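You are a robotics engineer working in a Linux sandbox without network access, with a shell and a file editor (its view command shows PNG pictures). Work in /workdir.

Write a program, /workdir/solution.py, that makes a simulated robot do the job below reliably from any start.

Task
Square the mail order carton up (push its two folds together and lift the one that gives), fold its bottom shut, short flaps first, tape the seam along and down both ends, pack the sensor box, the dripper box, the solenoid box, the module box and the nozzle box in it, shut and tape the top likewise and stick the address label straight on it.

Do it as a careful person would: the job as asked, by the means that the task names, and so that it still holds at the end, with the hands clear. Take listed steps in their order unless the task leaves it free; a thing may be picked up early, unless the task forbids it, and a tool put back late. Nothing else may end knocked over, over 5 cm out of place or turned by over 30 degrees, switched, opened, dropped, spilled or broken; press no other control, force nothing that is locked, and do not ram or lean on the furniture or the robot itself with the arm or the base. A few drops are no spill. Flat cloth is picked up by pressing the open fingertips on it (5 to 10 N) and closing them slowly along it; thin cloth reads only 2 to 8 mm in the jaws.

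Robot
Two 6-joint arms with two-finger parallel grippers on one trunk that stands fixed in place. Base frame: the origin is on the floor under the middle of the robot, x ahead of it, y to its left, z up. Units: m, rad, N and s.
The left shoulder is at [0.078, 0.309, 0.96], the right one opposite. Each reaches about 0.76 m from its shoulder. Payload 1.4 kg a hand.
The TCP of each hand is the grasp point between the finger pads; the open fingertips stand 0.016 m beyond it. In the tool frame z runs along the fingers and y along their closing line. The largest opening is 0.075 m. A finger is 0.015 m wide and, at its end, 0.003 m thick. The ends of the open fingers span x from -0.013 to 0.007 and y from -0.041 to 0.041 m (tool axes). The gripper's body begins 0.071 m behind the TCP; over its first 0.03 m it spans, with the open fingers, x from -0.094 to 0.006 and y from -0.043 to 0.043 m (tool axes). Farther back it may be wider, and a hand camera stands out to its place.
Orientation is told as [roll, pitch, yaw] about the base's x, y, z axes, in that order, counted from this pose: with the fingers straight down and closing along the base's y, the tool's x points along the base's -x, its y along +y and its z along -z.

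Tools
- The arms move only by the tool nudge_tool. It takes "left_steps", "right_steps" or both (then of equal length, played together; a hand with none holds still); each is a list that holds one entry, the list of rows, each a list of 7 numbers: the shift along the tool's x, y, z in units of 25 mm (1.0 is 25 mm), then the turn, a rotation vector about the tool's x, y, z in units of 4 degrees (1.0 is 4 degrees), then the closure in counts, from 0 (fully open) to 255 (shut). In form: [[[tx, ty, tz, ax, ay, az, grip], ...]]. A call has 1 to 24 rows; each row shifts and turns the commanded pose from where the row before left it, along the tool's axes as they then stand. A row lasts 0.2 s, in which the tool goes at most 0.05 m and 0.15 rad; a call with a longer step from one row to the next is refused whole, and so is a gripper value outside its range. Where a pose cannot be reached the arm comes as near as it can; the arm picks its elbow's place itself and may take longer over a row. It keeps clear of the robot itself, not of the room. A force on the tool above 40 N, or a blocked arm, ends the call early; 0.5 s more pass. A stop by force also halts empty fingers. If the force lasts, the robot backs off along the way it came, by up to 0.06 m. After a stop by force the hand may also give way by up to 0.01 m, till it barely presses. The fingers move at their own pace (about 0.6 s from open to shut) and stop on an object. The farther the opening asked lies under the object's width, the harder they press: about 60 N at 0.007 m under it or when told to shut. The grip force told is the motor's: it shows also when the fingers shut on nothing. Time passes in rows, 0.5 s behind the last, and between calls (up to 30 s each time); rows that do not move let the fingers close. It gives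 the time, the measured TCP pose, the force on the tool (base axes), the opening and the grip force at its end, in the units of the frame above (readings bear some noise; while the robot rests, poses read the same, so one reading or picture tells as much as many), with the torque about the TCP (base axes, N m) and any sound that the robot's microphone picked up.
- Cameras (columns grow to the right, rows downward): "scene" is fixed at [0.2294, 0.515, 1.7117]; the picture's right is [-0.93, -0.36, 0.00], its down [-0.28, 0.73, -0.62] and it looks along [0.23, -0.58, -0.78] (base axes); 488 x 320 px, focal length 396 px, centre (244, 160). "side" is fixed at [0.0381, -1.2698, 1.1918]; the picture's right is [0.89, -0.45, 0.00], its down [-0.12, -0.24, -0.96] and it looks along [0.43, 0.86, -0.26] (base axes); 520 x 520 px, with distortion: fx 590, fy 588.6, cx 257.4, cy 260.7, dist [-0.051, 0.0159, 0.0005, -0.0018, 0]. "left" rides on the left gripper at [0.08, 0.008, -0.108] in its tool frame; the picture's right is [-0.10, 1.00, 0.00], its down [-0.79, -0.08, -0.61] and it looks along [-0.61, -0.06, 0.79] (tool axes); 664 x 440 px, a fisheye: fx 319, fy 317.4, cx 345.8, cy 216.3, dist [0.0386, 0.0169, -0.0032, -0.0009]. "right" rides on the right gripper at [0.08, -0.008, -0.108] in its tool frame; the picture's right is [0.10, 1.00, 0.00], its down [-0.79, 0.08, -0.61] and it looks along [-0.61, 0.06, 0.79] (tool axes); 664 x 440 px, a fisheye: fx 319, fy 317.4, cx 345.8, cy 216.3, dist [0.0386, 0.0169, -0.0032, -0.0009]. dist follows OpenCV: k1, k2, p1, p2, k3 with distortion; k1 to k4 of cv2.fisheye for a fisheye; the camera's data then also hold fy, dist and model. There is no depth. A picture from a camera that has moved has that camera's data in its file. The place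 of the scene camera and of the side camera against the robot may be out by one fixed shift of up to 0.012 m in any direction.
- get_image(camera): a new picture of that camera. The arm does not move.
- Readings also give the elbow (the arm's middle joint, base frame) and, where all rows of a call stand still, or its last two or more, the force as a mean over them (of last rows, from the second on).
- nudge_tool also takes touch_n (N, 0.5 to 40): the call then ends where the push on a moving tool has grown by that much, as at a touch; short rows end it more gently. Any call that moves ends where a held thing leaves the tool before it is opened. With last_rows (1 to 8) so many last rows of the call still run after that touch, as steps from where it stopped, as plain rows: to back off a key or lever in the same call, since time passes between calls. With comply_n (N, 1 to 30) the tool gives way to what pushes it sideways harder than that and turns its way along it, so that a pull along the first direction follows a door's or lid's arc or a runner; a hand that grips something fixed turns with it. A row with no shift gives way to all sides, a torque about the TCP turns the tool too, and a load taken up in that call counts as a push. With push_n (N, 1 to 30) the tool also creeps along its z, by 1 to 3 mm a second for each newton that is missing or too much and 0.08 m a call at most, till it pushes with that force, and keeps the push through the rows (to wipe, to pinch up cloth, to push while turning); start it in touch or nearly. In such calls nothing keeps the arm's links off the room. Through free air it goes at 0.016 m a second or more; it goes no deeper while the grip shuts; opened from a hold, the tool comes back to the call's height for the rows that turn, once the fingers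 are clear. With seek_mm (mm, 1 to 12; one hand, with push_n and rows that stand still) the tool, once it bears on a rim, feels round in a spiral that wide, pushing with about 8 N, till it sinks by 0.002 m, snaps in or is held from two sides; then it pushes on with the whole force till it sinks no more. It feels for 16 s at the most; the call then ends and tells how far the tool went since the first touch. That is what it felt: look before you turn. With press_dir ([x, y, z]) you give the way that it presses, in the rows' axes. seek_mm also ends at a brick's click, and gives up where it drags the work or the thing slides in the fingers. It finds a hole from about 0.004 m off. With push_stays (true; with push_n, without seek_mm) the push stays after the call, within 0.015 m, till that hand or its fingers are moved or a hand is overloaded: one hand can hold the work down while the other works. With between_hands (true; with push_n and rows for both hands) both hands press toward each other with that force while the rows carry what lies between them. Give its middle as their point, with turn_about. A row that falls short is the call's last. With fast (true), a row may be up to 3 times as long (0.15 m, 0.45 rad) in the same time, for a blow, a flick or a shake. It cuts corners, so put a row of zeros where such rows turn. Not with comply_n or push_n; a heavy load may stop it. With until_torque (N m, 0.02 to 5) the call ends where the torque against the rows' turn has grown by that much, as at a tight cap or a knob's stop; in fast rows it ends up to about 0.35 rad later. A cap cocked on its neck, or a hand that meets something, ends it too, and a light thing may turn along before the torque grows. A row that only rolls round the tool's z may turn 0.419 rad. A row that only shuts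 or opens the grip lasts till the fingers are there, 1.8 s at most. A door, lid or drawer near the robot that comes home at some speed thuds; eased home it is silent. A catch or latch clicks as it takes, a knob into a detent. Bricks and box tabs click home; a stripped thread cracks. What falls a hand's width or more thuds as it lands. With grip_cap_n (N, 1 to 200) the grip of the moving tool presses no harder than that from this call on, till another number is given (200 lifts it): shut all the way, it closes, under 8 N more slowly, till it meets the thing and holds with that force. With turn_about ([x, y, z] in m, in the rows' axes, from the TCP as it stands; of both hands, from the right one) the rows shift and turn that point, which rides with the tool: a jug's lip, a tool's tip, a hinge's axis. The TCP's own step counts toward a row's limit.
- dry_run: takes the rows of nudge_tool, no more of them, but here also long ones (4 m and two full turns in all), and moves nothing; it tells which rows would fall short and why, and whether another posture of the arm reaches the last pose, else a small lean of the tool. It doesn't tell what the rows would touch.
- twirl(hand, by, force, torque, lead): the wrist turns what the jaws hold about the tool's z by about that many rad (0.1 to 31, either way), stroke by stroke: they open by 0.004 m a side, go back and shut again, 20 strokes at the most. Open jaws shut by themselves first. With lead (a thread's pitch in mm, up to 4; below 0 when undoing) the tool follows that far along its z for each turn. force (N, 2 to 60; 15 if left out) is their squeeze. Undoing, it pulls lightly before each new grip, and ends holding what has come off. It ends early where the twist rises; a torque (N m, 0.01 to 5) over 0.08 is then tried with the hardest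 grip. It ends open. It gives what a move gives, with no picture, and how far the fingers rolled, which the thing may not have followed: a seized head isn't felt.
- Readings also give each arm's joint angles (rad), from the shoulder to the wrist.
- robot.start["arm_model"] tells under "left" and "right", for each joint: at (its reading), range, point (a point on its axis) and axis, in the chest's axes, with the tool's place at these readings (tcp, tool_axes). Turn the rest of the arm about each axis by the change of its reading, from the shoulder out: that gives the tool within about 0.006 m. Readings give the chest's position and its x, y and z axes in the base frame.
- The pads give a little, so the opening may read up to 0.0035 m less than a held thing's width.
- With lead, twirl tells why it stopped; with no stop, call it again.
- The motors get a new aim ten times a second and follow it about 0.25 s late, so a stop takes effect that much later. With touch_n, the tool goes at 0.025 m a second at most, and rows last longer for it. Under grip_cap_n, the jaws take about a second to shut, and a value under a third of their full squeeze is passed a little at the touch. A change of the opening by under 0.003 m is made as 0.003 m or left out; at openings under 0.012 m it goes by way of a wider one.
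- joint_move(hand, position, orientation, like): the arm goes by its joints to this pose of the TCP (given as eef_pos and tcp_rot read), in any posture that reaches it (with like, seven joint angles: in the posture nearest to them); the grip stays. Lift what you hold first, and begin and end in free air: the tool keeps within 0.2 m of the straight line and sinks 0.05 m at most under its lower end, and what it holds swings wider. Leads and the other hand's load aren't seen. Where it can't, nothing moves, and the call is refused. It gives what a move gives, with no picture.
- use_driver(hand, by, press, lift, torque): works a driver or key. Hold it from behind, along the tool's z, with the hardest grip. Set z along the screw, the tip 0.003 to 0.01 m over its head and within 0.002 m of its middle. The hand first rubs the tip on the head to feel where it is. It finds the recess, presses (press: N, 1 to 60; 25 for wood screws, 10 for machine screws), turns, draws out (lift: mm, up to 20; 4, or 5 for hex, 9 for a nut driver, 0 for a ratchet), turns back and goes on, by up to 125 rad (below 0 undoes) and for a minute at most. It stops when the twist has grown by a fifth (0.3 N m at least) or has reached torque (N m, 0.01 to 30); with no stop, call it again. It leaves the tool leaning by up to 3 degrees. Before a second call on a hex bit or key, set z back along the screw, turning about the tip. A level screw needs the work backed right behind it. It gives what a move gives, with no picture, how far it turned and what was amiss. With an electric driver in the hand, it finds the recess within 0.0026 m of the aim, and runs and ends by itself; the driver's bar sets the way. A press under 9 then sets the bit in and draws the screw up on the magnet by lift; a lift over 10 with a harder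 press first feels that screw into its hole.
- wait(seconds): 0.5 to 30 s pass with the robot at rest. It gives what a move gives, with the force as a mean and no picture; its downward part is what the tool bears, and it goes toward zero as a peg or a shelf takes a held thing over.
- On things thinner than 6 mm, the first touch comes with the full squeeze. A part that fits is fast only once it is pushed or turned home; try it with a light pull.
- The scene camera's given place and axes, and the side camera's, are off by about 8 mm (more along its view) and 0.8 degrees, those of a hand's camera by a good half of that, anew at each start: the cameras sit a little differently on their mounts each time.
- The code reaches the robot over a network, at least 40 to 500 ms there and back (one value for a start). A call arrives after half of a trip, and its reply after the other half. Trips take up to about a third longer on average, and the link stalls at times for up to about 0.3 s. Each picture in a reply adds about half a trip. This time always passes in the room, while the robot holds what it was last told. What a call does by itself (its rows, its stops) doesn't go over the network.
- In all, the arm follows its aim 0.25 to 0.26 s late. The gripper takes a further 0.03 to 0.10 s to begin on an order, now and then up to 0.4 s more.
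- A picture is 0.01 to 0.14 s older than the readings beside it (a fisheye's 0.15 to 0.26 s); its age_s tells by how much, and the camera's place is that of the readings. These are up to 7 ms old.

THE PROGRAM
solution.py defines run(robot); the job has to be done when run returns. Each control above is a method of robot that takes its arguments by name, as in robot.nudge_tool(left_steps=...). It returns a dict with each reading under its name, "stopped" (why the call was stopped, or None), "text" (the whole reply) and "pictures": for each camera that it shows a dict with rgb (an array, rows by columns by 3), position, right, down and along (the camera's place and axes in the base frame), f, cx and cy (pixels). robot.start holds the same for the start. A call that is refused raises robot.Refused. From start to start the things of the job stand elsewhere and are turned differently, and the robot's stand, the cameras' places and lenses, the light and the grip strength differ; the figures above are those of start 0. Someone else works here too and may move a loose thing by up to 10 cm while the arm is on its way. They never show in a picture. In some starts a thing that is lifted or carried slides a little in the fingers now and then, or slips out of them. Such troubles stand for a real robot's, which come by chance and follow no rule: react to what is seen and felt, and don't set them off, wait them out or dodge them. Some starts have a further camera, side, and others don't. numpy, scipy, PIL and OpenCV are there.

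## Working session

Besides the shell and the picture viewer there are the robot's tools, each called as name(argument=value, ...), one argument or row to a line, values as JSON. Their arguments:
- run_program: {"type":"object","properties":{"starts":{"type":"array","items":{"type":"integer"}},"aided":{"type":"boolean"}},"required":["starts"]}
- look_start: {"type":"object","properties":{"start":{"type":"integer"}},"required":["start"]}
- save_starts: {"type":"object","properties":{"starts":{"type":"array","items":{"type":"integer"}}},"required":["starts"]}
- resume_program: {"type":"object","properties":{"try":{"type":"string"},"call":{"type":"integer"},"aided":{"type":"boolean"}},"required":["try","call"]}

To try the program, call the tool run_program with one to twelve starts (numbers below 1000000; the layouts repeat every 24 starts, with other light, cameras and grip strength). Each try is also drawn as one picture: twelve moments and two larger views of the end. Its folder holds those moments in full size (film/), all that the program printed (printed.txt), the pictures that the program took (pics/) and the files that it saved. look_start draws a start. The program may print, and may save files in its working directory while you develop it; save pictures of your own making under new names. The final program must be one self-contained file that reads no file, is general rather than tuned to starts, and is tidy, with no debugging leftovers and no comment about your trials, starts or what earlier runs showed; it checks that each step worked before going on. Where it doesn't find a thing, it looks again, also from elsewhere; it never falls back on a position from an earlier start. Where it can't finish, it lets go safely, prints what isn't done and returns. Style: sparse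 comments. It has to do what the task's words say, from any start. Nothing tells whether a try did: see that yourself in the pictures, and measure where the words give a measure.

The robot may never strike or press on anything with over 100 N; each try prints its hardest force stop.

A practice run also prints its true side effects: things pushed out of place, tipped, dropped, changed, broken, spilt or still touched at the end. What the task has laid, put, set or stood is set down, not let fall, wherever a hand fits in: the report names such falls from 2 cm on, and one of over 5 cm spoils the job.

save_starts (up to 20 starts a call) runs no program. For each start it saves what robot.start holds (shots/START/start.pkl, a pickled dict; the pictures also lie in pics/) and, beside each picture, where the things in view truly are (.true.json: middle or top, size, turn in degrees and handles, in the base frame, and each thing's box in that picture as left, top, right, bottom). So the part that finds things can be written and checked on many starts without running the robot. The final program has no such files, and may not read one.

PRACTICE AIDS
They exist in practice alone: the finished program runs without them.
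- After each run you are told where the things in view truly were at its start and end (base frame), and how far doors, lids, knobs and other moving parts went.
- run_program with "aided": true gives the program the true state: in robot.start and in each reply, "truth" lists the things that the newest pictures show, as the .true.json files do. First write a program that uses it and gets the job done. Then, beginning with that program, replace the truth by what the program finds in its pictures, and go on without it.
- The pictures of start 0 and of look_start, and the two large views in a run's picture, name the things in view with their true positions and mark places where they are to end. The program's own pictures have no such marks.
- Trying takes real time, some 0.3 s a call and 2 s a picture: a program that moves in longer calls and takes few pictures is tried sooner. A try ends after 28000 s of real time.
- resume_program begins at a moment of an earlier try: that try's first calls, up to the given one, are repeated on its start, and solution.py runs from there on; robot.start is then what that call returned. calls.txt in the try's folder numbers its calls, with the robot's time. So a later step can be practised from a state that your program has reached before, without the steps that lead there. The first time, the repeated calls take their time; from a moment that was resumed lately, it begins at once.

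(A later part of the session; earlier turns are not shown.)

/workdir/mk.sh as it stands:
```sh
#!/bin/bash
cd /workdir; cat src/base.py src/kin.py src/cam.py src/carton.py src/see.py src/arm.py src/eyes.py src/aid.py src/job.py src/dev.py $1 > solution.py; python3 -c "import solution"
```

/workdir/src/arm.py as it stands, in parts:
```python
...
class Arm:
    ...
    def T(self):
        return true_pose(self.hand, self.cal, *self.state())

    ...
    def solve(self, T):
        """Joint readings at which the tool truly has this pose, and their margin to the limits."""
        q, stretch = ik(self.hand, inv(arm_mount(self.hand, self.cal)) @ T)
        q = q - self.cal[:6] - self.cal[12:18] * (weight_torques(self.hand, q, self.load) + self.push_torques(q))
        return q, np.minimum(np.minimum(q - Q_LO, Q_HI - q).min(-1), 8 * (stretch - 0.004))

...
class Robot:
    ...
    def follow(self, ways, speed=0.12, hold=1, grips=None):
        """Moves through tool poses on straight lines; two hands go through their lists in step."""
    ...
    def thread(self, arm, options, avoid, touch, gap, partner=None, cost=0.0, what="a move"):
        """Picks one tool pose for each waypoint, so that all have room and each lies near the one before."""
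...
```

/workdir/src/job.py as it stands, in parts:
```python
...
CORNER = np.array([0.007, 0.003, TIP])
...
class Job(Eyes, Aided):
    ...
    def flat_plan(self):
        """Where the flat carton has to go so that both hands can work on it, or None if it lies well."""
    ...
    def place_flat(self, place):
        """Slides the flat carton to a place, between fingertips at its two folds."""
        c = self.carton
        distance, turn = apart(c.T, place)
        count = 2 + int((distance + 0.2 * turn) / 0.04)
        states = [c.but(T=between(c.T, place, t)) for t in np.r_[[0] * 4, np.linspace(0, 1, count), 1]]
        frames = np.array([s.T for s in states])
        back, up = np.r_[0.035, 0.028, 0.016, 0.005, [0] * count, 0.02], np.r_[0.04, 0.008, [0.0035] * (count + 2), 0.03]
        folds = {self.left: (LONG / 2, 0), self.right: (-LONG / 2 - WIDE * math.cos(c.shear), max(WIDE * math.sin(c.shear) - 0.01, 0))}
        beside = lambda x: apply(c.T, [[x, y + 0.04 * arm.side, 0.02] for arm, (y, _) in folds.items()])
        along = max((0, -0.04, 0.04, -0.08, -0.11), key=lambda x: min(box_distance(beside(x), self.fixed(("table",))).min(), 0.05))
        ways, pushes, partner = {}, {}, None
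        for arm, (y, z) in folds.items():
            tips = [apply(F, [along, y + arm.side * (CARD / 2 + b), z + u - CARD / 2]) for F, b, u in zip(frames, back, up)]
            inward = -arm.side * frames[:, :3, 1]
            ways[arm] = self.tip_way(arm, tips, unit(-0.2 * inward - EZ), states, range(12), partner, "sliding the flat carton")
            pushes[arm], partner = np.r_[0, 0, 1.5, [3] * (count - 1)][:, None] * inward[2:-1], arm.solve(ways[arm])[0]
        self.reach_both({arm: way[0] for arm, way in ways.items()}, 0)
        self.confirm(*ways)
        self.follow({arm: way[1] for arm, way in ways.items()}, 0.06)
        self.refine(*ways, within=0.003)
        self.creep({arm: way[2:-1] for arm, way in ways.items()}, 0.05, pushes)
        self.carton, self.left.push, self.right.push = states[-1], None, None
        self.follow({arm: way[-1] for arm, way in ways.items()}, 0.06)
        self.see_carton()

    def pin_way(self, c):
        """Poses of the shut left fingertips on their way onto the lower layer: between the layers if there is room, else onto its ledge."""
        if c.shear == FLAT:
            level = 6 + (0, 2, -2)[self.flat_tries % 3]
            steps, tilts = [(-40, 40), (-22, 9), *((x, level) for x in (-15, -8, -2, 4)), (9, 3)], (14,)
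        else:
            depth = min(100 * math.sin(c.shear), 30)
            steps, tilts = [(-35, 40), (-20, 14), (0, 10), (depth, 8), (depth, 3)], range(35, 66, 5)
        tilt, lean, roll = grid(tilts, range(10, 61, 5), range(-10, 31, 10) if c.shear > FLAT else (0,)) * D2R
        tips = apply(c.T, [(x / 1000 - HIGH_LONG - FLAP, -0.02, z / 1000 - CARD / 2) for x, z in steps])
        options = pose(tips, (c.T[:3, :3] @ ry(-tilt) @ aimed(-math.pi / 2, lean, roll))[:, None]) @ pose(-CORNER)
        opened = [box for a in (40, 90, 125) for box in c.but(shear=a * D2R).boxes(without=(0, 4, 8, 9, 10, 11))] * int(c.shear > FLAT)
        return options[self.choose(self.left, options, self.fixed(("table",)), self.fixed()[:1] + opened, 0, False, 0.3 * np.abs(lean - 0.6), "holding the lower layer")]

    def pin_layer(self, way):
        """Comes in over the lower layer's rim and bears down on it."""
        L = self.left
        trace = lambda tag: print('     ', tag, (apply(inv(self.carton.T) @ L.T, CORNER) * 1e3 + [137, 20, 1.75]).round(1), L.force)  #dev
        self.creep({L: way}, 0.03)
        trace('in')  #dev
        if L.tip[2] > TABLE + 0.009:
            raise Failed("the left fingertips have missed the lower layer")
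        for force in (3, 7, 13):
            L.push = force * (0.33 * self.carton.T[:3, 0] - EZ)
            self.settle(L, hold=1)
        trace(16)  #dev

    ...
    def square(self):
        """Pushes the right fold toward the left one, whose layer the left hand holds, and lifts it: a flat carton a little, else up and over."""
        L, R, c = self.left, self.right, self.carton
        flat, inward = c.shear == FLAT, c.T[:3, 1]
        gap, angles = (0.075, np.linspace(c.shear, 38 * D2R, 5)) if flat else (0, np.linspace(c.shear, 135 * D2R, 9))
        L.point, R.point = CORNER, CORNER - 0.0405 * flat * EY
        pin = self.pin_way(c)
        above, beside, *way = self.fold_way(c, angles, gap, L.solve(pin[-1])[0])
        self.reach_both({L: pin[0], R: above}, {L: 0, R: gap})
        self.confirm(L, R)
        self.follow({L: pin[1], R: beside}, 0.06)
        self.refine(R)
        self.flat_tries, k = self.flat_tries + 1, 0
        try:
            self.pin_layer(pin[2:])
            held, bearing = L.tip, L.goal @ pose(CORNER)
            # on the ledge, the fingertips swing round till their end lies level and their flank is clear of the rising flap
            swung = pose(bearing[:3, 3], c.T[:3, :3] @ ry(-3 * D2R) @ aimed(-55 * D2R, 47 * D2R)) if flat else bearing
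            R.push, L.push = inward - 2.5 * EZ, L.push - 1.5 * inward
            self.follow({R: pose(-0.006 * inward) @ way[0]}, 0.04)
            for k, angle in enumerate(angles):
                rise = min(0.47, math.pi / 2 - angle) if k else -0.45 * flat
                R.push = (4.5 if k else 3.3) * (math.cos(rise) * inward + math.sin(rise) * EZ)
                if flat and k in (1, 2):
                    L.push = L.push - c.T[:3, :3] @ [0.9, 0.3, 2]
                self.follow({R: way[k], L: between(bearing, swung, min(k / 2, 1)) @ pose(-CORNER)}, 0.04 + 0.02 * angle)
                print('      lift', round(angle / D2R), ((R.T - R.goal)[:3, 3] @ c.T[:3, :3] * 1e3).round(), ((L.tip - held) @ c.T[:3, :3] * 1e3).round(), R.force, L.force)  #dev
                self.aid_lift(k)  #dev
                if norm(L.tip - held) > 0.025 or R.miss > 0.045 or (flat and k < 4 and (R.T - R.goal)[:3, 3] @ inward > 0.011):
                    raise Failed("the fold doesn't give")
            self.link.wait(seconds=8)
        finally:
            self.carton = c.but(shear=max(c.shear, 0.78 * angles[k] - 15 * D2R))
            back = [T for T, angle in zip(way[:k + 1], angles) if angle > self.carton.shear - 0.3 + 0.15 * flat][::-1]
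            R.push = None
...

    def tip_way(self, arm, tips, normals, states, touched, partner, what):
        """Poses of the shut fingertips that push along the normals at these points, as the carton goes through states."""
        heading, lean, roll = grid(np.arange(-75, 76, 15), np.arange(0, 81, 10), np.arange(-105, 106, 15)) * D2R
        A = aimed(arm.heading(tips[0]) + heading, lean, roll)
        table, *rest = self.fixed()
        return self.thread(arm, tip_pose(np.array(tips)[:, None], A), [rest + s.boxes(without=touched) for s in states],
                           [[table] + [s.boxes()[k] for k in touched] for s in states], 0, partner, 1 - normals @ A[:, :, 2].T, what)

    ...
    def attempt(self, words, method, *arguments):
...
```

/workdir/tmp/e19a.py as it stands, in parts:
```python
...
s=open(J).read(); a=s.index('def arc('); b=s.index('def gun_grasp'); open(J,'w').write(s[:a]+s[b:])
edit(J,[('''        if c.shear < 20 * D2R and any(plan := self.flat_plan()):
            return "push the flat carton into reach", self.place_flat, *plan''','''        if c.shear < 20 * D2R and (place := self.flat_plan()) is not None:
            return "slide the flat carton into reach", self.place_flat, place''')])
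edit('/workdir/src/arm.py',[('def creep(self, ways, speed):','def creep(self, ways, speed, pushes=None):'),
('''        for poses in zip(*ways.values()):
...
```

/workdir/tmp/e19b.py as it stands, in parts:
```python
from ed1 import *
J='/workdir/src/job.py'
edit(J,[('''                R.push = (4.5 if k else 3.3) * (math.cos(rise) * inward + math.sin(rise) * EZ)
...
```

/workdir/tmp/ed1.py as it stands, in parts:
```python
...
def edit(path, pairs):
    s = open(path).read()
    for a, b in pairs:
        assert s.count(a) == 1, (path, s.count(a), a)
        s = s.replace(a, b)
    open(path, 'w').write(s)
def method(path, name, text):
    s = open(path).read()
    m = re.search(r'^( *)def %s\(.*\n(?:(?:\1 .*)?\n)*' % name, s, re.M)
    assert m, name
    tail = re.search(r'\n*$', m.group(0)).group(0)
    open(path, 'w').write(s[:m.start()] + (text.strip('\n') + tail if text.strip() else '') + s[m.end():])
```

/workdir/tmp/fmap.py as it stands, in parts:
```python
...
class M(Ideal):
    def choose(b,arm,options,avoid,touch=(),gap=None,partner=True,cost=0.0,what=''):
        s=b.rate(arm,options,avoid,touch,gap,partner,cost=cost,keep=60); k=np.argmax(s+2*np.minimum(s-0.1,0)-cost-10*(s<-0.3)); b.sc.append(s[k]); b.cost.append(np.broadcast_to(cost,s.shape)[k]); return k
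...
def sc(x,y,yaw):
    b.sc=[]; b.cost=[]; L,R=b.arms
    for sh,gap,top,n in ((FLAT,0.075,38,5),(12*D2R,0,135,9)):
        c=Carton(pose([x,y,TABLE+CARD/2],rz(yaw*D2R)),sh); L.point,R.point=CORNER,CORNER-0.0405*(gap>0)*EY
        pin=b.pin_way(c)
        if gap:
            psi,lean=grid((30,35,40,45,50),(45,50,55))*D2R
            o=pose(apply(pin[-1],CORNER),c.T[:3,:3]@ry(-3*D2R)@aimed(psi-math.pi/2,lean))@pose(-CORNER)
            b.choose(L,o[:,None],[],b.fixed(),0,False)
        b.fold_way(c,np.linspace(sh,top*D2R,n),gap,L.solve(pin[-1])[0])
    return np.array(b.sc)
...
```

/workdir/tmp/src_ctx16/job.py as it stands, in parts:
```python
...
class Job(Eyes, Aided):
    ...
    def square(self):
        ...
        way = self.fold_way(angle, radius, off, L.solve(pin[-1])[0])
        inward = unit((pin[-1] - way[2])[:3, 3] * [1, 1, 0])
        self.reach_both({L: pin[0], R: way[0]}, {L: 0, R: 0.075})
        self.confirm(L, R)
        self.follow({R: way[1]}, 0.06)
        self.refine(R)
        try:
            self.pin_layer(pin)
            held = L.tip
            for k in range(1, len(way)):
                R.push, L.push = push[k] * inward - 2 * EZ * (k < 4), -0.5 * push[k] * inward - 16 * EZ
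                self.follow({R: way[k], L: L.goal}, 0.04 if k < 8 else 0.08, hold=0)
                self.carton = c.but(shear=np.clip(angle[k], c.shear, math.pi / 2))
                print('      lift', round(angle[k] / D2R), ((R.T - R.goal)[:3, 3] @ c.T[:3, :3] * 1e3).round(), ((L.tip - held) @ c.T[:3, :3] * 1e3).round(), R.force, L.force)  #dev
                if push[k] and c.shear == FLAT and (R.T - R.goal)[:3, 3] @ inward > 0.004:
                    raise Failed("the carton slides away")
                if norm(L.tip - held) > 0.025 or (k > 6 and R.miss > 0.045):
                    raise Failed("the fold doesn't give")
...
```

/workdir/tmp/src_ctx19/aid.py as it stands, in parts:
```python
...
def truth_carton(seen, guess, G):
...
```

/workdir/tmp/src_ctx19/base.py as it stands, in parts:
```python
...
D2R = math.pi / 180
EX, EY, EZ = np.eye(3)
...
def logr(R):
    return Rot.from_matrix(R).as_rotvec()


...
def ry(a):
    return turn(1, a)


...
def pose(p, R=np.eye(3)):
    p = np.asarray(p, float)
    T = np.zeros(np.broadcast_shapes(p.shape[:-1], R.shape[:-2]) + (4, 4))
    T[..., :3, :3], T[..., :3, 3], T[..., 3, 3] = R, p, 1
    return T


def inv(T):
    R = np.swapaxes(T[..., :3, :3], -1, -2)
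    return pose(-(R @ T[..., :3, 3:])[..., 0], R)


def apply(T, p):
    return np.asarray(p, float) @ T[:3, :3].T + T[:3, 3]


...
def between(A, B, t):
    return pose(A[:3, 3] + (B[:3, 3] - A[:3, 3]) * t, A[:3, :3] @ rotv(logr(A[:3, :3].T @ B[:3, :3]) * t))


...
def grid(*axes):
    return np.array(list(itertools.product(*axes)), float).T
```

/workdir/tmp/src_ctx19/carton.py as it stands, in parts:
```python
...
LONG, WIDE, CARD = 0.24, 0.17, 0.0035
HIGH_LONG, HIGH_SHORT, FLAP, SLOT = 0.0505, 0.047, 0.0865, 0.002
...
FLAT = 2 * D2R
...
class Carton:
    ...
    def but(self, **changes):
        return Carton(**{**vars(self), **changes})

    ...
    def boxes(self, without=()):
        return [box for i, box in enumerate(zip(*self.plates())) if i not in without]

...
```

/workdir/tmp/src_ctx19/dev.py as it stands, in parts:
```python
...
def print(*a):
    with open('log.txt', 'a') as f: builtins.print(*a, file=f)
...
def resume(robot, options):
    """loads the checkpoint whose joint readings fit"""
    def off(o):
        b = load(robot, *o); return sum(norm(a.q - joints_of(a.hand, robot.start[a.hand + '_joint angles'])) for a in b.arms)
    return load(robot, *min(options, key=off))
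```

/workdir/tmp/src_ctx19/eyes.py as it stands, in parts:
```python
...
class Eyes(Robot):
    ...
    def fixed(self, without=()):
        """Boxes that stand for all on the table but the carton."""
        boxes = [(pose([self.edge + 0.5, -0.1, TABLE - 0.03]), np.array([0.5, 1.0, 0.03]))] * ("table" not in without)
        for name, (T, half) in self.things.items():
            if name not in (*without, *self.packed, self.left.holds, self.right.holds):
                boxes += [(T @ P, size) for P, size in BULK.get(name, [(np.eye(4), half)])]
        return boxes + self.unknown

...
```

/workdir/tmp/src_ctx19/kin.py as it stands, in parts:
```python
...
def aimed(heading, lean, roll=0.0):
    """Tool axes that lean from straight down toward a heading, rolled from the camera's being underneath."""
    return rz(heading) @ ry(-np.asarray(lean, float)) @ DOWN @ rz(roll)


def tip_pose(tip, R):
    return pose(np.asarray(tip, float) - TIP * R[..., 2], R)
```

```bash
cd /workdir/tmp; cat > e19c.py <<'E'
from ed1 import *
J='/workdir/src/job.py'
method(J,'pin_way','''    def pin_way(self, c):
        """Poses of the shut left fingertips on their way onto the lower layer: between the layers if there is room, else flat side first onto its ledge."""
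        if c.shear == FLAT:
            level = 6 + (0, 2, -2)[self.flat_tries % 3]
            steps, tilts, rolls = [(-40, 40), (-22, 9), *((x, level) for x in (-15, -8, -2, 4)), (9, 3)], (5,), (90,)
        else:
            depth = min(100 * math.sin(c.shear), 30)
            steps, tilts, rolls = [(-35, 40), (-20, 14), (0, 10), (depth, 8), (depth, 3)], range(35, 66, 5), range(-10, 31, 10)
        tilt, lean, roll = grid(tilts, range(10, 61, 5), rolls) * D2R
        tips = apply(c.T, [(x / 1000 - HIGH_LONG - FLAP, -0.02, z / 1000 - CARD / 2) for x, z in steps])
        options = pose(tips, (c.T[:3, :3] @ ry(-tilt) @ aimed(-math.pi / 2, lean, roll))[:, None]) @ pose(-self.left.point)
        opened = [box for a in (40, 90, 125) for box in c.but(shear=a * D2R).boxes(without=(0, 4, 8, 9, 10, 11))] * int(c.shear > FLAT)
        return options[self.choose(self.left, options, self.fixed(("table",)), self.fixed()[:1] + opened, 0, False, 0.3 * np.abs(lean - 0.6), "holding the lower layer")]
''')
edit(J,[('L.point, R.point = CORNER, CORNER - 0.0405 * flat * EY','L.point, R.point = CORNER - 0.006 * flat * EY, CORNER - 0.0405 * flat * EY'),
('apply(inv(self.carton.T) @ L.T, CORNER)','apply(inv(self.carton.T) @ L.T, L.point)'),
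('force * (0.33 * self.carton.T[:3, 0] - EZ)','force * ((0.15 if self.carton.shear == FLAT else 0.33) * self.carton.T[:3, 0] - EZ)'),
('''            held, bearing = L.tip, L.goal @ pose(CORNER)
            # on the ledge, the fingertips swing round till their end lies level and their flank is clear of the rising flap
            swung = pose(bearing[:3, 3], c.T[:3, :3] @ ry(-3 * D2R) @ aimed(-55 * D2R, 47 * D2R)) if flat else bearing
''','''            held = L.tip
'''),
('''                if flat and k in (1, 2):
                    L.push = L.push - c.T[:3, :3] @ [0.9, 0.3, 2]
                self.follow({R: way[k], L: between(bearing, swung, min(k / 2, 1)) @ pose(-CORNER)}, 0.04 + 0.02 * angle)
''','''                self.follow({R: way[k]}, 0.04 + 0.02 * angle)
'''),
('def tip_way(self, arm, tips, normals, states, touched, partner, what):','def tip_way(self, arm, tips, normals, states, touched, partner, what, broadside=np.zeros(3)):'),
('''        return self.thread(arm, tip_pose(np.array(tips)[:, None], A), [rest + s.boxes(without=touched) for s in states],
                           [[table] + [s.boxes()[k] for k in touched] for s in states], 0, partner, 1 - normals @ A[:, :, 2].T, what)''',
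'''        cost = 1 - normals @ A[:, :, 2].T + np.abs(broadside @ A[:, :, 0].T)
        return self.thread(arm, tip_pose(np.array(tips)[:, None], A), [rest + s.boxes(without=touched) for s in states],
                           [[table] + [s.boxes()[k] for k in touched] for s in states], 0, partner, cost, what)'''),
('partner, "sliding the flat carton")','''partner, "sliding the flat carton", 0.5 * inward)
            print('      tool', arm.hand, (inward[[3, -2], None] @ ways[arm][[3, -2], :3, :3]).round(2).ravel(), ways[arm][3, 2, :3].round(2))  #dev'''),
])
E
python3 e19c.py; cd ..; cat > exp38.py <<'E'

def run(robot):
    b = resume(robot, [(95, 46, '234'), (95, 25, '186'), (95, 34, '191'), (95, 34, '152')])
    if b.link.n == 152: b.attempt('slide', b.place_flat, b.flat_plan())
    b.c0 = b.carton.but(); crops = []
    def lift(k):
        r = b.link.get_image(camera='left'); im = r['pictures']['left']['rgb']
        crops.append(cv2.resize(im[60:230, 260:410], None, fx=2, fy=2, interpolation=cv2.INTER_CUBIC))
        b.link.get_image(camera='scene')
        t = truth_carton(b.link.fresh, b.carton, b.G); L = b.left
        if t:
            D = inv(b.c0.T) @ t.T; P = inv(t.T) @ L.T
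            print('        true sh %.0f' % (t.shear / D2R), 'moved', (D[:3, 3] * 1e3).round(), (logr(D[:3, :3]) / D2R).round(1), 'pin', (apply(P, L.point) * 1e3 + [137, 20, 1.75]).round(1),
                  'rot err', (logr(L.T[:3, :3] @ L.goal[:3, :3].T) @ t.T[:3, :3] / D2R).round(), 'fl', (t.flaps[0] / D2R).round())
        cv2.imwrite('lift.png', np.hstack(crops)[..., ::-1])
    Job.aid_lift = lambda b, k: lift(k)
    b.attempt('square', b.square)
E
./mk.sh exp24.py; sed -i 's/L.point,R.point=CORNER,/L.point,R.point=CORNER-0.006*(gap>0)*EY,/; s/        if gap:$/        if 0:/; s/esfpF/efpF/' tmp/fmap.py; python3 tmp/fmap.py -24 -12 | grep -v "x 0.4[25]"; python3 tmp/replay.py 95:34:152 95:46:234 | cut -c1-200; cat tmp/rp/log.txt; python3 tmp/replay.py 95:34:152 >/dev/null; cat tmp/rp/log.txt
```

```text
yaw -24   y: -0.36 -0.33 -0.30 -0.27 -0.24 -0.21 -0.18 -0.15 -0.12 -0.09
   x 0.48    -9.0e -9.0e -9.0e -9.0e -9.0e -9.0e -9.0e -9.0e -9.0e -9.0e
   x 0.51    -9.0e -9.0e -9.0e -9.0e -9.0e -9.0e -9.0e -9.0e -9.0e -9.0e
   x 0.54    -9.0e -9.0e -9.0e -9.0e -9.0e -9.0e -9.0e -9.0e -9.0e -9.0e
   x 0.57    -9.0e -9.0e -9.0e -9.0e -9.0e -9.0e -9.0e -9.0e -9.0e -9.0e
   x 0.60    -9.0e -9.0e -9.0e -9.0e -9.0e -9.0e -9.0e -9.0e -9.0e -9.0e
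   x 0.63    -9.0e -9.0e -9.0e -9.0e -9.0e -9.0e -9.0e -9.0e -9.0e -9.0e
yaw -12   y: -0.36 -0.33 -0.30 -0.27 -0.24 -0.21 -0.18 -0.15 -0.12 -0.09
   x 0.48     0.2e  0.1e -0.0e -0.2e -0.3e -0.5e -9.0e -9.0e -9.0e -9.0e
   x 0.51    -0.2p -0.1e -0.2e -0.4e -9.0e -9.0e -9.0e -9.0e -9.0e -9.0e
   x 0.54    -0.2p -0.3e -0.4e -9.0e -9.0e -9.0e -9.0e -9.0e -9.0e -9.0e
   x 0.57    -9.0e -0.5e -9.0e -9.0e -9.0e -9.0e -9.0e -9.0e -9.0e -9.0e
   x 0.60    -9.0e -9.0e -9.0e -9.0e -9.0e -9.0e -9.0e -9.0e -9.0e -9.0e
   x 0.63    -9.0e -9.0e -9.0e -9.0e -9.0e -9.0e -9.0e -9.0e -9.0e -9.0e
95:34:152 slide the flat carton into reach
  152 right gap 0.070 room 217t 195t 179t 148t 120t 89t 46t 20t
  153 left gap 0.075 room 398c 365f 307t 250t 199t 155t 118t 91t 37t
   confirm
95:46:234 square the carton up
   the left arm has no posture for holding the lower layer
   plan [ 0.489 -0.277 -0.43 ] 0.718 0.011 -> 0.489 -0.277 -25.0 room 0.011
   tight holding the lower layer left -10.91 -0.38
   plan [ 0.524 -0.218  0.146] 0.695 0.021 -> 0.54 -0.226 -15.0 room 0.042
      tool left [ 0.01 -0.96  0.27  0.06 -1.   -0.07] [-0.43 -0.25 -0.87]
      tool right [ 0.03  0.97 -0.26 -0.08  0.94 -0.34] [-0.24 -0.24 -0.94]
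      [153] TEXT 
```

```bash
cd /workdir/tmp; cat > e19d.py <<'E'
from ed1 import *
J='/workdir/src/job.py'
edit(J,[('steps, tilts, rolls = [(-40, 40), (-22, 9), *((x, level) for x in (-15, -8, -2, 4)), (9, 3)], (5,), (90,)',
'''steps = [(-40, 40), (-22, 9), *((x, level) for x in (-15, -8, -2, 4)), (9, 3)]
            tilt, swing, lean, roll = grid((0,), range(8, 33, 4), range(30, 56, 5), (90,)) * D2R'''),
('steps, tilts, rolls = [(-35, 40), (-20, 14), (0, 10), (depth, 8), (depth, 3)], range(35, 66, 5), range(-10, 31, 10)\n        tilt, lean, roll = grid(tilts, range(10, 61, 5), rolls) * D2R',
'''steps = [(-35, 40), (-20, 14), (0, 10), (depth, 8), (depth, 3)]
            tilt, swing, lean, roll = grid(range(35, 66, 5), (0,), range(10, 61, 5), range(-10, 31, 10)) * D2R'''),
('aimed(-math.pi / 2, lean, roll))[:, None]) @ pose(-self.left.point)','aimed(swing - math.pi / 2, lean, roll))[:, None]) @ pose(-self.left.point)'),
('''        return options[self.choose(self.left, options, self.fixed(("table",)), self.fixed()[:1] + opened, 0, False, 0.3 * np.abs(lean - 0.6), "holding the lower layer")]''',
'''        k = self.choose(self.left, options, self.fixed(("table",)), self.fixed()[:1] + opened, 0, False, 0.3 * np.abs(lean - 0.6) + 2 * swing, "holding the lower layer")
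        print('pin', (np.array([tilt[k], swing[k], lean[k], roll[k]]) / D2R).round(), self.left.solve(options[k, -1]))  #dev
        return options[k]''')])
E
python3 e19d.py; cd ..; ./mk.sh exp24.py; for x in 95:46:234 95:34:191 95:25:186; do python3 tmp/replay.py $x >/dev/null; grep -v "TEXT\|plan" tmp/rp/log.txt; done;  python3 tmp/fmap.py -24 -12 | grep -v "x 0.4[25]"
```

```text
pin [ 0. 32. 50. 90.] (array([-1.046,  1.026,  0.02 , -1.891,  0.331,  1.851]), np.float64(0.20778236131116823))
ramp [40. 10.  0.]
pin [ 0. 24. 50. 90.] (array([-0.937,  1.021,  0.021, -1.862,  0.359,  1.855]), np.float64(0.20437336615786683))
ramp [40. 10.  0.]
pin [ 0. 28. 45. 90.] (array([-1.082,  1.035, -0.094, -1.727,  0.272,  1.859]), np.float64(0.19968726171946338))
ramp [40. 10.  0.]
yaw -24   y: -0.36 -0.33 -0.30 -0.27 -0.24 -0.21 -0.18 -0.15 -0.12 -0.09
   x 0.48     1.0e  1.0e  1.0e  1.0e  1.0e  1.0e  1.0e  0.8e  0.6e  0.4e
   x 0.51     0.9e  1.0e  1.0e  1.0e  1.0e  1.0e  0.8e  0.6e  0.4e  0.1e
   x 0.54     0.5p  1.0e  1.0e  1.0e  0.9e  0.8e  0.6e  0.4e  0.2e -0.1e
   x 0.57     0.2e  0.9p  1.0e  0.9e  0.7e  0.6e  0.4e  0.2e -0.0e -0.3e
   x 0.60    -0.4e  0.4e  0.8e  0.7e  0.6e  0.4e  0.2e  0.0e -0.2e -9.0e
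   x 0.63    -9.0e -0.2e  0.7p  0.6e  0.4e  0.2e  0.1e -0.2e -0.4e -9.0e
yaw -12   y: -0.36 -0.33 -0.30 -0.27 -0.24 -0.21 -0.18 -0.15 -0.12 -0.09
   x 0.48     0.3p  1.0e  1.0e  0.9e  1.0e  1.0e  1.0e  1.0e  1.0e  1.0e
   x 0.51    -0.2p  0.8p  1.0e  1.0e  0.9e  1.0e  1.0e  1.0e  1.0e  1.0e
   x 0.54    -0.2p  0.3p  1.0F  1.0e  1.0e  0.9e  1.0e  0.9e  1.0e  1.0e
   x 0.57    -0.5e -0.2p  0.8p  0.8F  1.0e  1.0e  0.9e  1.0e  1.0e  1.0e
   x 0.60    -9.0e -0.1e  0.3p  1.0e  1.0e  0.9e  1.0e  0.9e  1.0e  0.9e
   x 0.63    -9.0e -9.0e  0.1e  0.8p  0.8F  0.9F  0.9e  1.0e  0.9e  0.7e
```

```bash
cd /workdir; sed -i 's/0.3 \* np.abs(lean - 0.6) + 2 \* swing/0.3 * np.abs(lean - 0.6) + 6 * swing/; s/range(8, 33, 4), range(30, 56, 5), (90,)/range(10, 35, 3), (40, 45, 50), (90,)/' src/job.py; ./mk.sh exp24.py; for x in 95:46:234 95:34:191 95:25:186; do python3 tmp/replay.py $x >/dev/null; grep -v "TEXT\|plan" tmp/rp/log.txt; done; ./mk.sh exp38.py
```

```text
   tight holding the lower layer left 0.19 0.04
pin [ 0. 22. 50. 90.] (array([-0.993,  1.037, -0.023, -1.796,  0.496,  2.022]), np.float64(0.0370655355932441))
ramp [40. 10.  0.]
   tight holding the lower layer left 0.32 0.06
pin [ 0. 16. 50. 90.] (array([-0.895,  1.033, -0.023, -1.773,  0.488,  1.995]), np.float64(0.06369115733245789))
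ramp [40. 10.  0.]
   tight holding the lower layer left 0.33 0.07
pin [ 0. 19. 50. 90.] (array([-1.026,  1.045, -0.045, -1.819,  0.449,  1.992]), np.float64(0.0667624394259001))
ramp [40. 10.  0.]
```

resume_program(
  try="095_start34",
  call=152,
  aided=true,
)

```text
start 34: the program ran to its end; ended at 334 s after 61 calls; force stops 0; side effects: none; picture: runs/096_start34/film.png
truly, at the start (base frame, m): mail order carton middle [0.526, -0.219, 0.742], turned -82.0 degrees; sensor box middle [0.499, 0.104, 0.76], turned 153.0 degrees; mail order carton inside top [0.481, -0.225, 0.828], turned -82.0 degrees; dripper box middle [0.456, -0.008, 0.757], turned -29.0 degrees; solenoid box middle [0.35, 0.16, 0.76], turned -77.0 degrees; module box middle [0.475, 0.235, 0.756], turned -54.0 degrees; nozzle box middle [0.35, 0.066, 0.755], turned -151.0 degrees; address label middle [0.614, 0.084, 0.815], turned -100.0 degrees; mail order carton left bottom flap middle [0.431, -0.197, 0.749], turned to 0.0 degrees (shut 90.0, open 0.0); mail order carton front bottom flap middle [0.433, -0.233, 0.742], turned to 0.0 degrees (shut 90.0, open 0.0); mail order carton left wall middle [0.52, -0.184, 0.749], turned to 2.0 degrees (shut 90.0, open 0.0); mail order carton back bottom flap middle [0.457, -0.401, 0.752], turned to 0.0 degrees (shut 90.0, open 0.0); mail order carton right bottom flap middle [0.466, -0.435, 0.745], turned to -0.0 degrees (shut 90.0, open 0.0); mail order carton left top flap middle [0.609, -0.171, 0.749], turned to 0.0 degrees (shut 90.0, open 0.0); mail order carton back wall middle [0.55, -0.387, 0.752], turned to 178.0 degrees (shut 90.0, open 0.0); mail order carton front top flap middle [0.618, -0.205, 0.742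], turned to 0.0 degrees (shut 90.0, open 0.0)
truly, at the end (base frame, m): mail order carton middle [0.553, -0.227, 0.742], turned -105.0 degrees; sensor box middle [0.422, 0.347, 0.76], turned -143.0 degrees; mail order carton inside top [0.51, -0.216, 0.829], turned -105.0 degrees; dripper box middle [0.572, 0.353, 0.757], turned 36.0 degrees; solenoid box middle [0.35, 0.16, 0.76], turned -77.0 degrees; module box middle [0.475, 0.235, 0.756], turned -54.0 degrees; nozzle box middle [0.302, 0.322, 0.755], turned 7.0 degrees; address label middle [0.614, 0.084, 0.815], turned -100.0 degrees; mail order carton left bottom flap middle [0.476, -0.168, 0.763], turned to 0.0 degrees (shut 90.0, open 0.0); mail order carton left wall middle [0.562, -0.191, 0.763], turned to 12.1 degrees (shut 90.0, open 0.0); mail order carton front bottom flap middle [0.462, -0.203, 0.742], turned to -0.0 degrees (shut 90.0, open 0.0); mail order carton back bottom flap middle [0.419, -0.363, 0.782], turned to -0.5 degrees (shut 90.0, open 0.0); mail order carton back wall middle [0.51, -0.388, 0.781], turned to 167.9 degrees (shut 90.0, open 0.0); mail order carton right bottom flap middle [0.413, -0.4, 0.76], turned to 1.1 degrees (shut 90.0, open 0.0); mail order carton right wall middle [0.5, -0.424, 0.76], turned to 12.1 degrees (shut 90.0, open 0.0); mail order carton left top flap middle [0.649, -0.214, 0.763], turned to 0.0 degrees (shut 90.0, open 0.0)
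truly, parts that move: mail order carton left bottom flap turns from 90 (shut) to 0 (open) degrees: 0 at the start, 0 to 0.2 on the way, 0 at the end; mail order carton front bottom flap turns from 90 (shut) to 0 (open) degrees: 0 at the start, -0.1 to 0 on the way, -0 at the end; mail order carton left wall turns from 90 (shut) to 0 (open) degrees: 2 at the start, 2 to 42.4 on the way, 12.1 at the end; mail order carton back bottom flap turns from 90 (shut) to 0 (open) degrees: 0 at the start, -0.5 to 0 on the way, -0.5 at the end; mail order carton right bottom flap turns from 90 (shut) to 0 (open) degrees: -0 at the start, -0.1 to 2.5 on the way, 1.1 at the end; mail order carton left top flap turns from 90 (shut) to 0 (open) degrees: 0 at the start, 0 to 0 on the way, 0 at the end; mail order carton back wall turns from 90 (shut) to 0 (open) degrees: 178 at the start, 137.6 to 178 on the way, 167.9 at the end; mail order carton front top flap turns from 90 (shut) to 0 (open) degrees: 0 at the start, 0 to 0 on the way, 0 at the end
```

```bash
cd /workdir; cat runs/096*/log.txt | grep -v TEXT | cut -c1-150
```

```text
   plan [ 0.524 -0.218  0.146] 0.695 0.021 -> 0.54 -0.226 -15.0 room 0.042
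[152 0s] == slide
      tool left [ 0.01 -0.96  0.27  0.06 -1.   -0.07] [-0.43 -0.25 -0.87]
      tool right [ 0.03  0.97 -0.26 -0.08  0.94 -0.34] [-0.24 -0.24 -0.94]
  [157] confirm lies 0.536 -0.302 yaw 8 sh 2 fl [0 0 0 0] [0 0 0 0] | share 0.60 err 0 mm 0.3 deg sh 0 [0 0 0 0] BAD
      creep [ 1 -1  4] [-3  0 -2]
      creep [-2  2  0] [-3 -4 -1]
      creep [ 0 -1  1] [ 5 -3  5]
      creep [ 2  2 -1] [ 1 -1  4]
      creep [3 2 5] [1 5 1]
      creep [4 2 5] [4 1 3]
  [173] see lies 0.525 -0.308 yaw -15 sh 2 fl [0 0 0 0] [0 0 0 0] | share 0.94 err 1 mm 0.1 deg sh 0 [0 0 0 0]
[173 279s] == square
   tight holding the lower layer left 0.22 0.04
pin [ 0. 16. 50. 90.] (array([-0.882,  1.055, -0.075, -1.734,  0.504,  2.014]), np.float64(0.04495404762231958))
ramp [40. 10.  0.]
  [179] confirm lies 0.525 -0.308 yaw -15 sh 2 fl [0 0 0 0] [0 0 0 0] | share 0.84 err 3 mm 0.5 deg sh 0 [0 0 0 0]
      creep [-3 -6  4]
      creep [ 0 -1  1]
      creep [0 0 2]
      creep [-1  0 -1]
      creep [-2 -1  0]
      in [ 6.9 -1.8  3.1] [-7.   5.5  3.9]
      16 [ 6.9 -4.1  5.6] [-2.1 -1.  15.9]
      lift 2 [-5.  0.  1.] [ 1.  1. -1.] [ 0.7 -7.4 -3. ] [-2.7 -0.5 17.1]
        true sh 2 moved [ 3. -2.  1.] [ 0.1 -0.  -0.2] pin [ 4.2 -1.3  4.6] rot err [-0. -1. -1.] fl [-0.  0.  0.  0.]
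      lift 11 [-2.  0.  7.] [ 0.  1. -2.] [-2.7 -3.9 -4.1] [-2.1  0.7 17. ]
        true sh 13 moved [ 4. -1.  0.] [ 0.1  0.  -0.1] pin [ 3.3 -1.6  3.5] rot err [-0. -1. -1.] fl [-0.  1. -0.  0.]
      lift 20 [-1.  2. 10.] [ 1.  2. -2.] [-2.2 -3.4 -4.4] [-2.2  0.4 16.3]
        true sh 23 moved [ 4. -1.  0.] [0.2 0.  0.1] pin [ 3.6 -1.   3.6] rot err [-0. -1. -1.] fl [-0.  1. -0.  0.]
      lift 29 [-1.  3.  7.] [ 1.  2. -1.] [ 3.1 -6.2 -2. ] [-2.  -0.7 15.5]
        true sh 32 moved [ 4. -0.  0.] [0.  0.  0.3] pin [ 3.9 -0.9  3.9] rot err [-0. -1. -1.] fl [-0.  2. -0.  0.]
      lift 38 [-2.  6. 10.] [ 1.  2. -1.] [ 4.4 -6.  -0.9] [-1.   0.1 16.3]
        true sh 42 moved [ 4. -0.  0.] [-0.1 -0.   0.2] pin [ 3.8 -1.2  4.1] rot err [-0. -1. -1.] fl [ 0.  2. -0.  0.]
  [213] see lies 0.530 -0.306 yaw -15 sh 12 fl [0 1 0 0] [0 0 0 0] | share 0.98 err 1 mm 0.2 deg sh 0 [ 0 -1  0  0]
```

resume_program(
  try="095_start46",
  call=234,
  aided=true,
)

```text
start 46: the program ran to its end; ended at 430 s after 42 calls; force stops 0; side effects: none; picture: runs/097_start46/film.png
truly, at the start (base frame, m): mail order carton middle [0.497, -0.266, 0.742], turned -83.0 degrees; sensor box middle [0.388, 0.049, 0.76], turned -180.0 degrees; mail order carton inside top [0.452, -0.272, 0.828], turned -83.0 degrees; dripper box middle [0.478, 0.036, 0.757], turned 78.0 degrees; solenoid box middle [0.473, 0.162, 0.76], turned 76.0 degrees; module box middle [0.538, -0.092, 0.756], turned -154.0 degrees; nozzle box middle [0.407, -0.071, 0.755], turned 1.0 degrees; address label middle [0.705, -0.073, 0.815], turned -68.0 degrees; mail order carton left bottom flap middle [0.403, -0.243, 0.749], turned to 0.0 degrees (shut 90.0, open 0.0); mail order carton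 front bottom flap middle [0.404, -0.278, 0.742], turned to 0.0 degrees (shut 90.0, open 0.0); mail order carton left wall middle [0.492, -0.231, 0.749], turned to 2.0 degrees (shut 90.0, open 0.0); mail order carton back bottom flap middle [0.425, -0.447, 0.752], turned to 0.0 degrees (shut 90.0, open 0.0); mail order carton right bottom flap middle [0.433, -0.481, 0.745], turned to -0.0 degrees (shut 90.0, open 0.0); mail order carton left top flap middle [0.581, -0.22, 0.749], turned to 0.0 degrees (shut 90.0, open 0.0); mail order carton back wall middle [0.518, -0.435, 0.752], turned to 178.0 degrees (shut 90.0, open 0.0); mail order carton front top flap middle [0.59, -0.254, 0.742], turned to 0.0 degrees (shut 90.0, open 0.0)
truly, at the end (base frame, m): mail order carton middle [0.493, -0.279, 0.742], turned -115.0 degrees; sensor box middle [0.347, 0.294, 0.76], turned 151.0 degrees; mail order carton inside top [0.453, -0.26, 0.829], turned -115.0 degrees; dripper box middle [0.334, 0.173, 0.757], turned 127.0 degrees; solenoid box middle [0.473, 0.162, 0.76], turned 76.0 degrees; module box middle [0.596, 0.192, 0.756], turned -40.0 degrees; nozzle box middle [0.564, 0.298, 0.755], turned 29.0 degrees; address label middle [0.705, -0.073, 0.815], turned -68.0 degrees; mail order carton back wall middle [0.424, -0.429, 0.786], turned to 166.4 degrees (shut 90.0, open 0.0); mail order carton back bottom flap middle [0.339, -0.389, 0.786], turned to -0.5 degrees (shut 90.0, open 0.0); mail order carton right wall middle [0.408, -0.463, 0.762], turned to 13.6 degrees (shut 90.0, open 0.0); mail order carton right bottom flap middle [0.326, -0.425, 0.763], turned to 1.3 degrees (shut 90.0, open 0.0); mail order carton left bottom flap middle [0.427, -0.207, 0.765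], turned to 0.1 degrees (shut 90.0, open 0.0); mail order carton back top flap middle [0.509, -0.468, 0.786], turned to 0.0 degrees (shut 90.0, open 0.0); mail order carton left wall middle [0.509, -0.244, 0.766], turned to 13.6 degrees (shut 90.0, open 0.0); mail order carton right top flap middle [0.49, -0.501, 0.762], turned to -0.0 degrees (shut 90.0, open 0.0)
truly, parts that move: mail order carton left bottom flap turns from 90 (shut) to 0 (open) degrees: 0 at the start, 0 to 0.1 on the way, 0.1 at the end; mail order carton front bottom flap turns from 90 (shut) to 0 (open) degrees: 0 at the start, -0.4 to 0.1 on the way, -0 at the end; mail order carton left wall turns from 90 (shut) to 0 (open) degrees: 2 at the start, 2 to 42.8 on the way, 13.6 at the end; mail order carton back bottom flap turns from 90 (shut) to 0 (open) degrees: 0 at the start, -0.5 to 0 on the way, -0.5 at the end; mail order carton right bottom flap turns from 90 (shut) to 0 (open) degrees: -0 at the start, -0 to 2.6 on the way, 1.3 at the end; mail order carton left top flap turns from 90 (shut) to 0 (open) degrees: 0 at the start, 0 to 0 on the way, 0 at the end; mail order carton back wall turns from 90 (shut) to 0 (open) degrees: 178 at the start, 137.2 to 178 on the way, 166.4 at the end; mail order carton front top flap turns from 90 (shut) to 0 (open) degrees: 0 at the start, 0 to 0 on the way, -0 at the end
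```

```bash
cd /workdir; cat runs/097*/log.txt | grep -v TEXT | cut -c1-150; sed -n '/def take_label/,/def back_off/p' src/job.py;  sed -n '/def back_off/,/def opening_step/p' src/job.py; sed -n '/if self.taped < 2 and not self.gun_is_ready/,$p' src/job.py
```

```text
[234 0s] == square
   tight holding the lower layer left 0.19 0.04
pin [ 0. 22. 50. 90.] (array([-0.993,  1.037, -0.023, -1.796,  0.496,  2.022]), np.float64(0.0370655355932441))
ramp [40. 10.  0.]
  [240] confirm lies 0.452 -0.353 yaw -25 sh 2 fl [0 0 0 0] [0 0 0 0] | share 0.86 err 0 mm 0.0 deg sh 0 [0 0 0 0]
      creep [ 0  1 -2]
      creep [0 1 0]
      creep [-1  0 -1]
      creep [-1  0 -1]
      creep [-2 -1  0]
      in [ 7.7 -1.9  3.5] [-5.   5.2  2.9]
      16 [ 7.7 -3.1  3.8] [-1.2 -2.2 14.8]
      lift 2 [-5. -0. -2.] [ 0.  1. -1.] [-1.2 -6.9 -2.4] [-1.5 -1.5 16. ]
        true sh 2 moved [ 5. -1.  1.] [ 0.1 -0.1 -0.6] pin [ 2.7 -2.9  2.8] rot err [-0.  0. -0.] fl [-0.  0.  0.  0.]
      lift 11 [-5.  0.  3.] [ 0.  1. -1.] [-3.  -5.6 -4.1] [-1.3 -0.5 15.9]
        true sh 12 moved [ 5. -1.  0.] [ 0.1  0.  -0.5] pin [ 2.9 -2.7  3. ] rot err [-0. -0. -0.] fl [-0.  1. -0.  0.]
      lift 20 [-5.  0.  4.] [ 0.  1. -1.] [-2.2 -5.6 -4.2] [-2.6  0.3 16. ]
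        true sh 22 moved [ 5. -1.  0.] [ 0.1  0.1 -0.4] pin [ 2.9 -2.8  2.8] rot err [-0. -0. -0.] fl [-0.  1. -0.  0.]
      lift 29 [-5.  5.  7.] [ 0.  1. -1.] [-1.7 -4.  -3.7] [-3.2 -0.8 15.6]
        true sh 33 moved [ 5. -1.  0.] [ 0.  -0.  -0.5] pin [ 2.9 -2.8  3.3] rot err [-0. -0. -0.] fl [-0.  2. -0.  0.]
      lift 38 [-5.  7.  7.] [ 0.  1. -1.] [ 0.6 -6.9 -2. ] [-2.1 -1.6 15.6]
        true sh 42 moved [ 5. -1.  0.] [ 0.   0.4 -0.4] pin [ 2.9 -2.9  2.3] rot err [-0. -0. -0.] fl [-0.  3. -0.  0.]
  [276] see lies 0.458 -0.354 yaw -25 sh 14 fl [0 1 0 0] [0 0 0 0] | share 0.94 err 0 mm 0.3 deg sh 0 [0 0 0 0]
    def take_label(self):
        L = self.left
        self.seek("feeder")
        worth, pick, grasp = self.label_pick(self.carton_place())
        if worth < 0.2:
            places = grid((0.42, 0.46), (-0.14, -0.18, -0.22), np.array([-35, -15]) * D2R).T
            self.herd(self.foot_frame(), max(places, key=lambda place: min(self.label_pick(place)[0], 0.6) - norm(place - TAPING)))
            worth, pick, grasp = self.label_pick(self.carton_place())
        self.approach(L, pick, 0.03, 0.002)
        self.glance(L, "feeder")
        self.aid_note('label near', L)  #dev
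        self.follow({L: pick[1]}, 0.05)
        self.refine(L, within=0.002)
        self.jaws({L: 0}, grip_cap_n=20)
        self.follow({L: pick[2:]}, 0.05)
        self.grasp, L.holds = grasp, "label"
        self.aid_note('label held', L)  #dev
        sheet = np.c_[grid((0.025, 0.055, 0.085), (-0.022, 0.022)).T, np.zeros(6)] @ ry(0.23).T
        L.held = np.c_[sheet @ grasp + TIP * EZ, np.full(6, 0.02)]

    def stick_label(self):
        L, R, spot = self.left, self.right, self.label_spot()
        way = self.label_way(spot, self.grasp)
        press = [(0.03, 0, 0.07), (0.03, 0, 0.015), (0.03, 0, 0), (0, 0, 0)]
        rub = [(x, y, 0) for y, s in ((0, 1), (0.028, -1), (-0.028, 1)) for x in (-0.058 * s, 0, 0.058 * s)]
        apart_from = [L.solve(way[5])[0]] * len(press) + [False] * len(rub)
        tips = apply(spot, press + rub)
        self.approach(L, way)
        self.confirm(L)
        self.follow({L: way[1]}, 0.06)
        self.refine(L)
        L.held = None
        poses = self.tip_way(R, tips, np.tile(-EZ, (len(tips), 1)), [self.carton] * len(tips), range(12), apart_from, "pressing the label")
        self.follow({L: way[2:6]}, 0.03)
        self.reach(R, poses[0], 0)
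        self.follow({R: poses[1]}, 0.06)
        self.refine(R, within=0.003)
        R.push = -5 * EZ
        self.follow({R: poses[2:4]}, 0.04)
        self.follow({L: way[6]}, 0.04, grips={L: 0.014})
        L.release()
        self.labelled = True
        self.follow({L: way[7:]}, 0.04)
        self.brace(R.solve(poses[3:])[0], 12)
        self.follow({R: poses[4:]}, 0.05)
        self.lift_off(R)
        self.lift_off(L)
        self.see_carton()

    def clear_of(self, arm, way):
        """Parks the other hand if it is in this one's way."""
        if self.clearance(arm, arm.solve(np.array(way))[0], ()).min() < 0.05:
            self.park(self.other(arm))

    def approach(self, arm, way, gap=None, within=0.003):
        self.clear_of(arm, way)
        self.reach(arm, way[0], gap)
        self.refine(arm, within=within)

    def back_off(self, arm):
    def back_off(self, arm):
        """Draws a hand a little away from what it touches."""
        arm.push, arm.point, arm.goal = None, TIP * EZ, arm.T
        if arm.holds == "carton":
            self.jaws({arm: 0.03}, grip_cap_n=200)
            arm.release()
        elif arm.holds in (*BOXES, "gun"):
            self.jaws({arm: 0})
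            if arm.gap < 0.008:
                self.doubtful.add(arm.holds)
                arm.release()
        elif not arm.holds and arm.grip > 250 and arm.gap > 0.008:
            self.jaws({arm: 0.075})
        if self.clearance(arm, arm.q, self.everything()) < 0.012:
            ways = unit(grid((-1, 0, 1), (-1, 0, 1), (0.01, 1, 3)).T - 0.5 * arm.T[:3, 2])
            options = pose(ways[:, None] * np.array([0.015, 0.03, 0.05])[:, None]) @ arm.T
            q, margin = arm.solve(options)
            room = np.minimum(self.clearance(arm, q, self.everything()), 0.03)
            self.follow({arm: options[np.argmax(room.sum(1) + 0.3 * np.minimum(margin.min(1), 0))]}, 0.06)
        if not arm.synced:
            self.sync(arm)

    def recover(self):
        """Takes the hands off the work, and finds the carton and whatever else may have moved anew."""
        for arm in self.arms:
            self.back_off(arm)
        if not self.unknown:
            for arm in self.arms:
                if arm.holds not in (None, "gun"):
                    self.park(arm)
            self.see_carton()
            shots = self.shoot("scene")
            for name in ("gun", "feeder", *BOXES):
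                if name in (*self.packed, self.left.holds, self.right.holds) or not (name in self.doubtful or self.is_gone(shots, name)):
                    continue
                if name in BOXES and self.carton.stands and self.carton.upper and self.shows_inside(name):
                    self.packed.add(name)
                elif name != "feeder" or not (self.labelled or self.left.holds):
                    self.seek(name)
        self.unsure = False

    def stands_at(self, place, slack=1):
        return np.all(np.abs(self.carton_place() - place) < np.multiply(slack, [0.013, 0.013, 0.08]))

    def opening_step(self):
        if self.taped < 2 and not self.gun_is_ready():
            return "turn the tape gun round", self.stage_gun
        if self.taped == 0:
            return self.closing_step(0) if c.stands else self.opening_step()
        if self.taped == 1:
            if not c.stands:
                return "stand the carton on its bottom", self.stand_up, 1, PACKING
            if not c.upper:
                return ("tip the carton over", self.lay_down) if self.stands_at(TIPPING, (3.4, 2, 2)) else ("slide the carton round", self.herd, self.foot_frame(), TIPPING)
            for name in SLOTS:
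                if name not in self.packed:
                    if not self.stands_at(PACKING, 1 + bool(self.packed)):
                        return "slide the carton to pack it", self.slide_carton, PACKING
                    return "pack the %s box" % name, self.pack_box, name
            return self.closing_step(1)
        if not self.gun_home:
            return "put the tape gun back", self.return_gun
        if not self.labelled:
            return ("stick the label on", self.stick_label) if self.left.holds else ("take the label", self.take_label)
        return None

    def attempt(self, words, method, *arguments):
        self.aid_step(words)  #dev
        try:
            method(*arguments)
        except (Failed, ValueError, self.link.Refused) as error:
            print("Couldn't %s: %s" % (words, error))
            if not isinstance(error, Failed): import traceback; print(traceback.format_exc())  #dev
            self.unsure = True

    def work(self):
        tries = collections.Counter()
        while step := self.next_step():
            tries[step[0]] += 1
            if tries[step[0]] <= (4 if self.unsure else 10):
                self.attempt(*step)
                tries["look things over"] *= self.unsure
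            elif self.given_up:
                break
            else:
                print("Gave up trying to", step[0])
                self.given_up, self.unsure, tries = True, False, collections.Counter()
        for arm in self.arms:
            self.attempt("draw back", self.back_off, arm)
            self.attempt("draw back", self.park, arm)
        left = [*["shutting and taping the bottom"] * (self.taped < 1), *("packing the %s box" % name for name in SLOTS if name not in self.packed),
                *["shutting and taping the top"] * (self.taped < 2), *["the label"] * (not self.labelled),
                *["putting the tape gun back"] * (self.gun_spot is not None and not self.gun_home)]
        print("Not done: " + ", ".join(left) if left else "The carton is packed, taped and labelled.")
```

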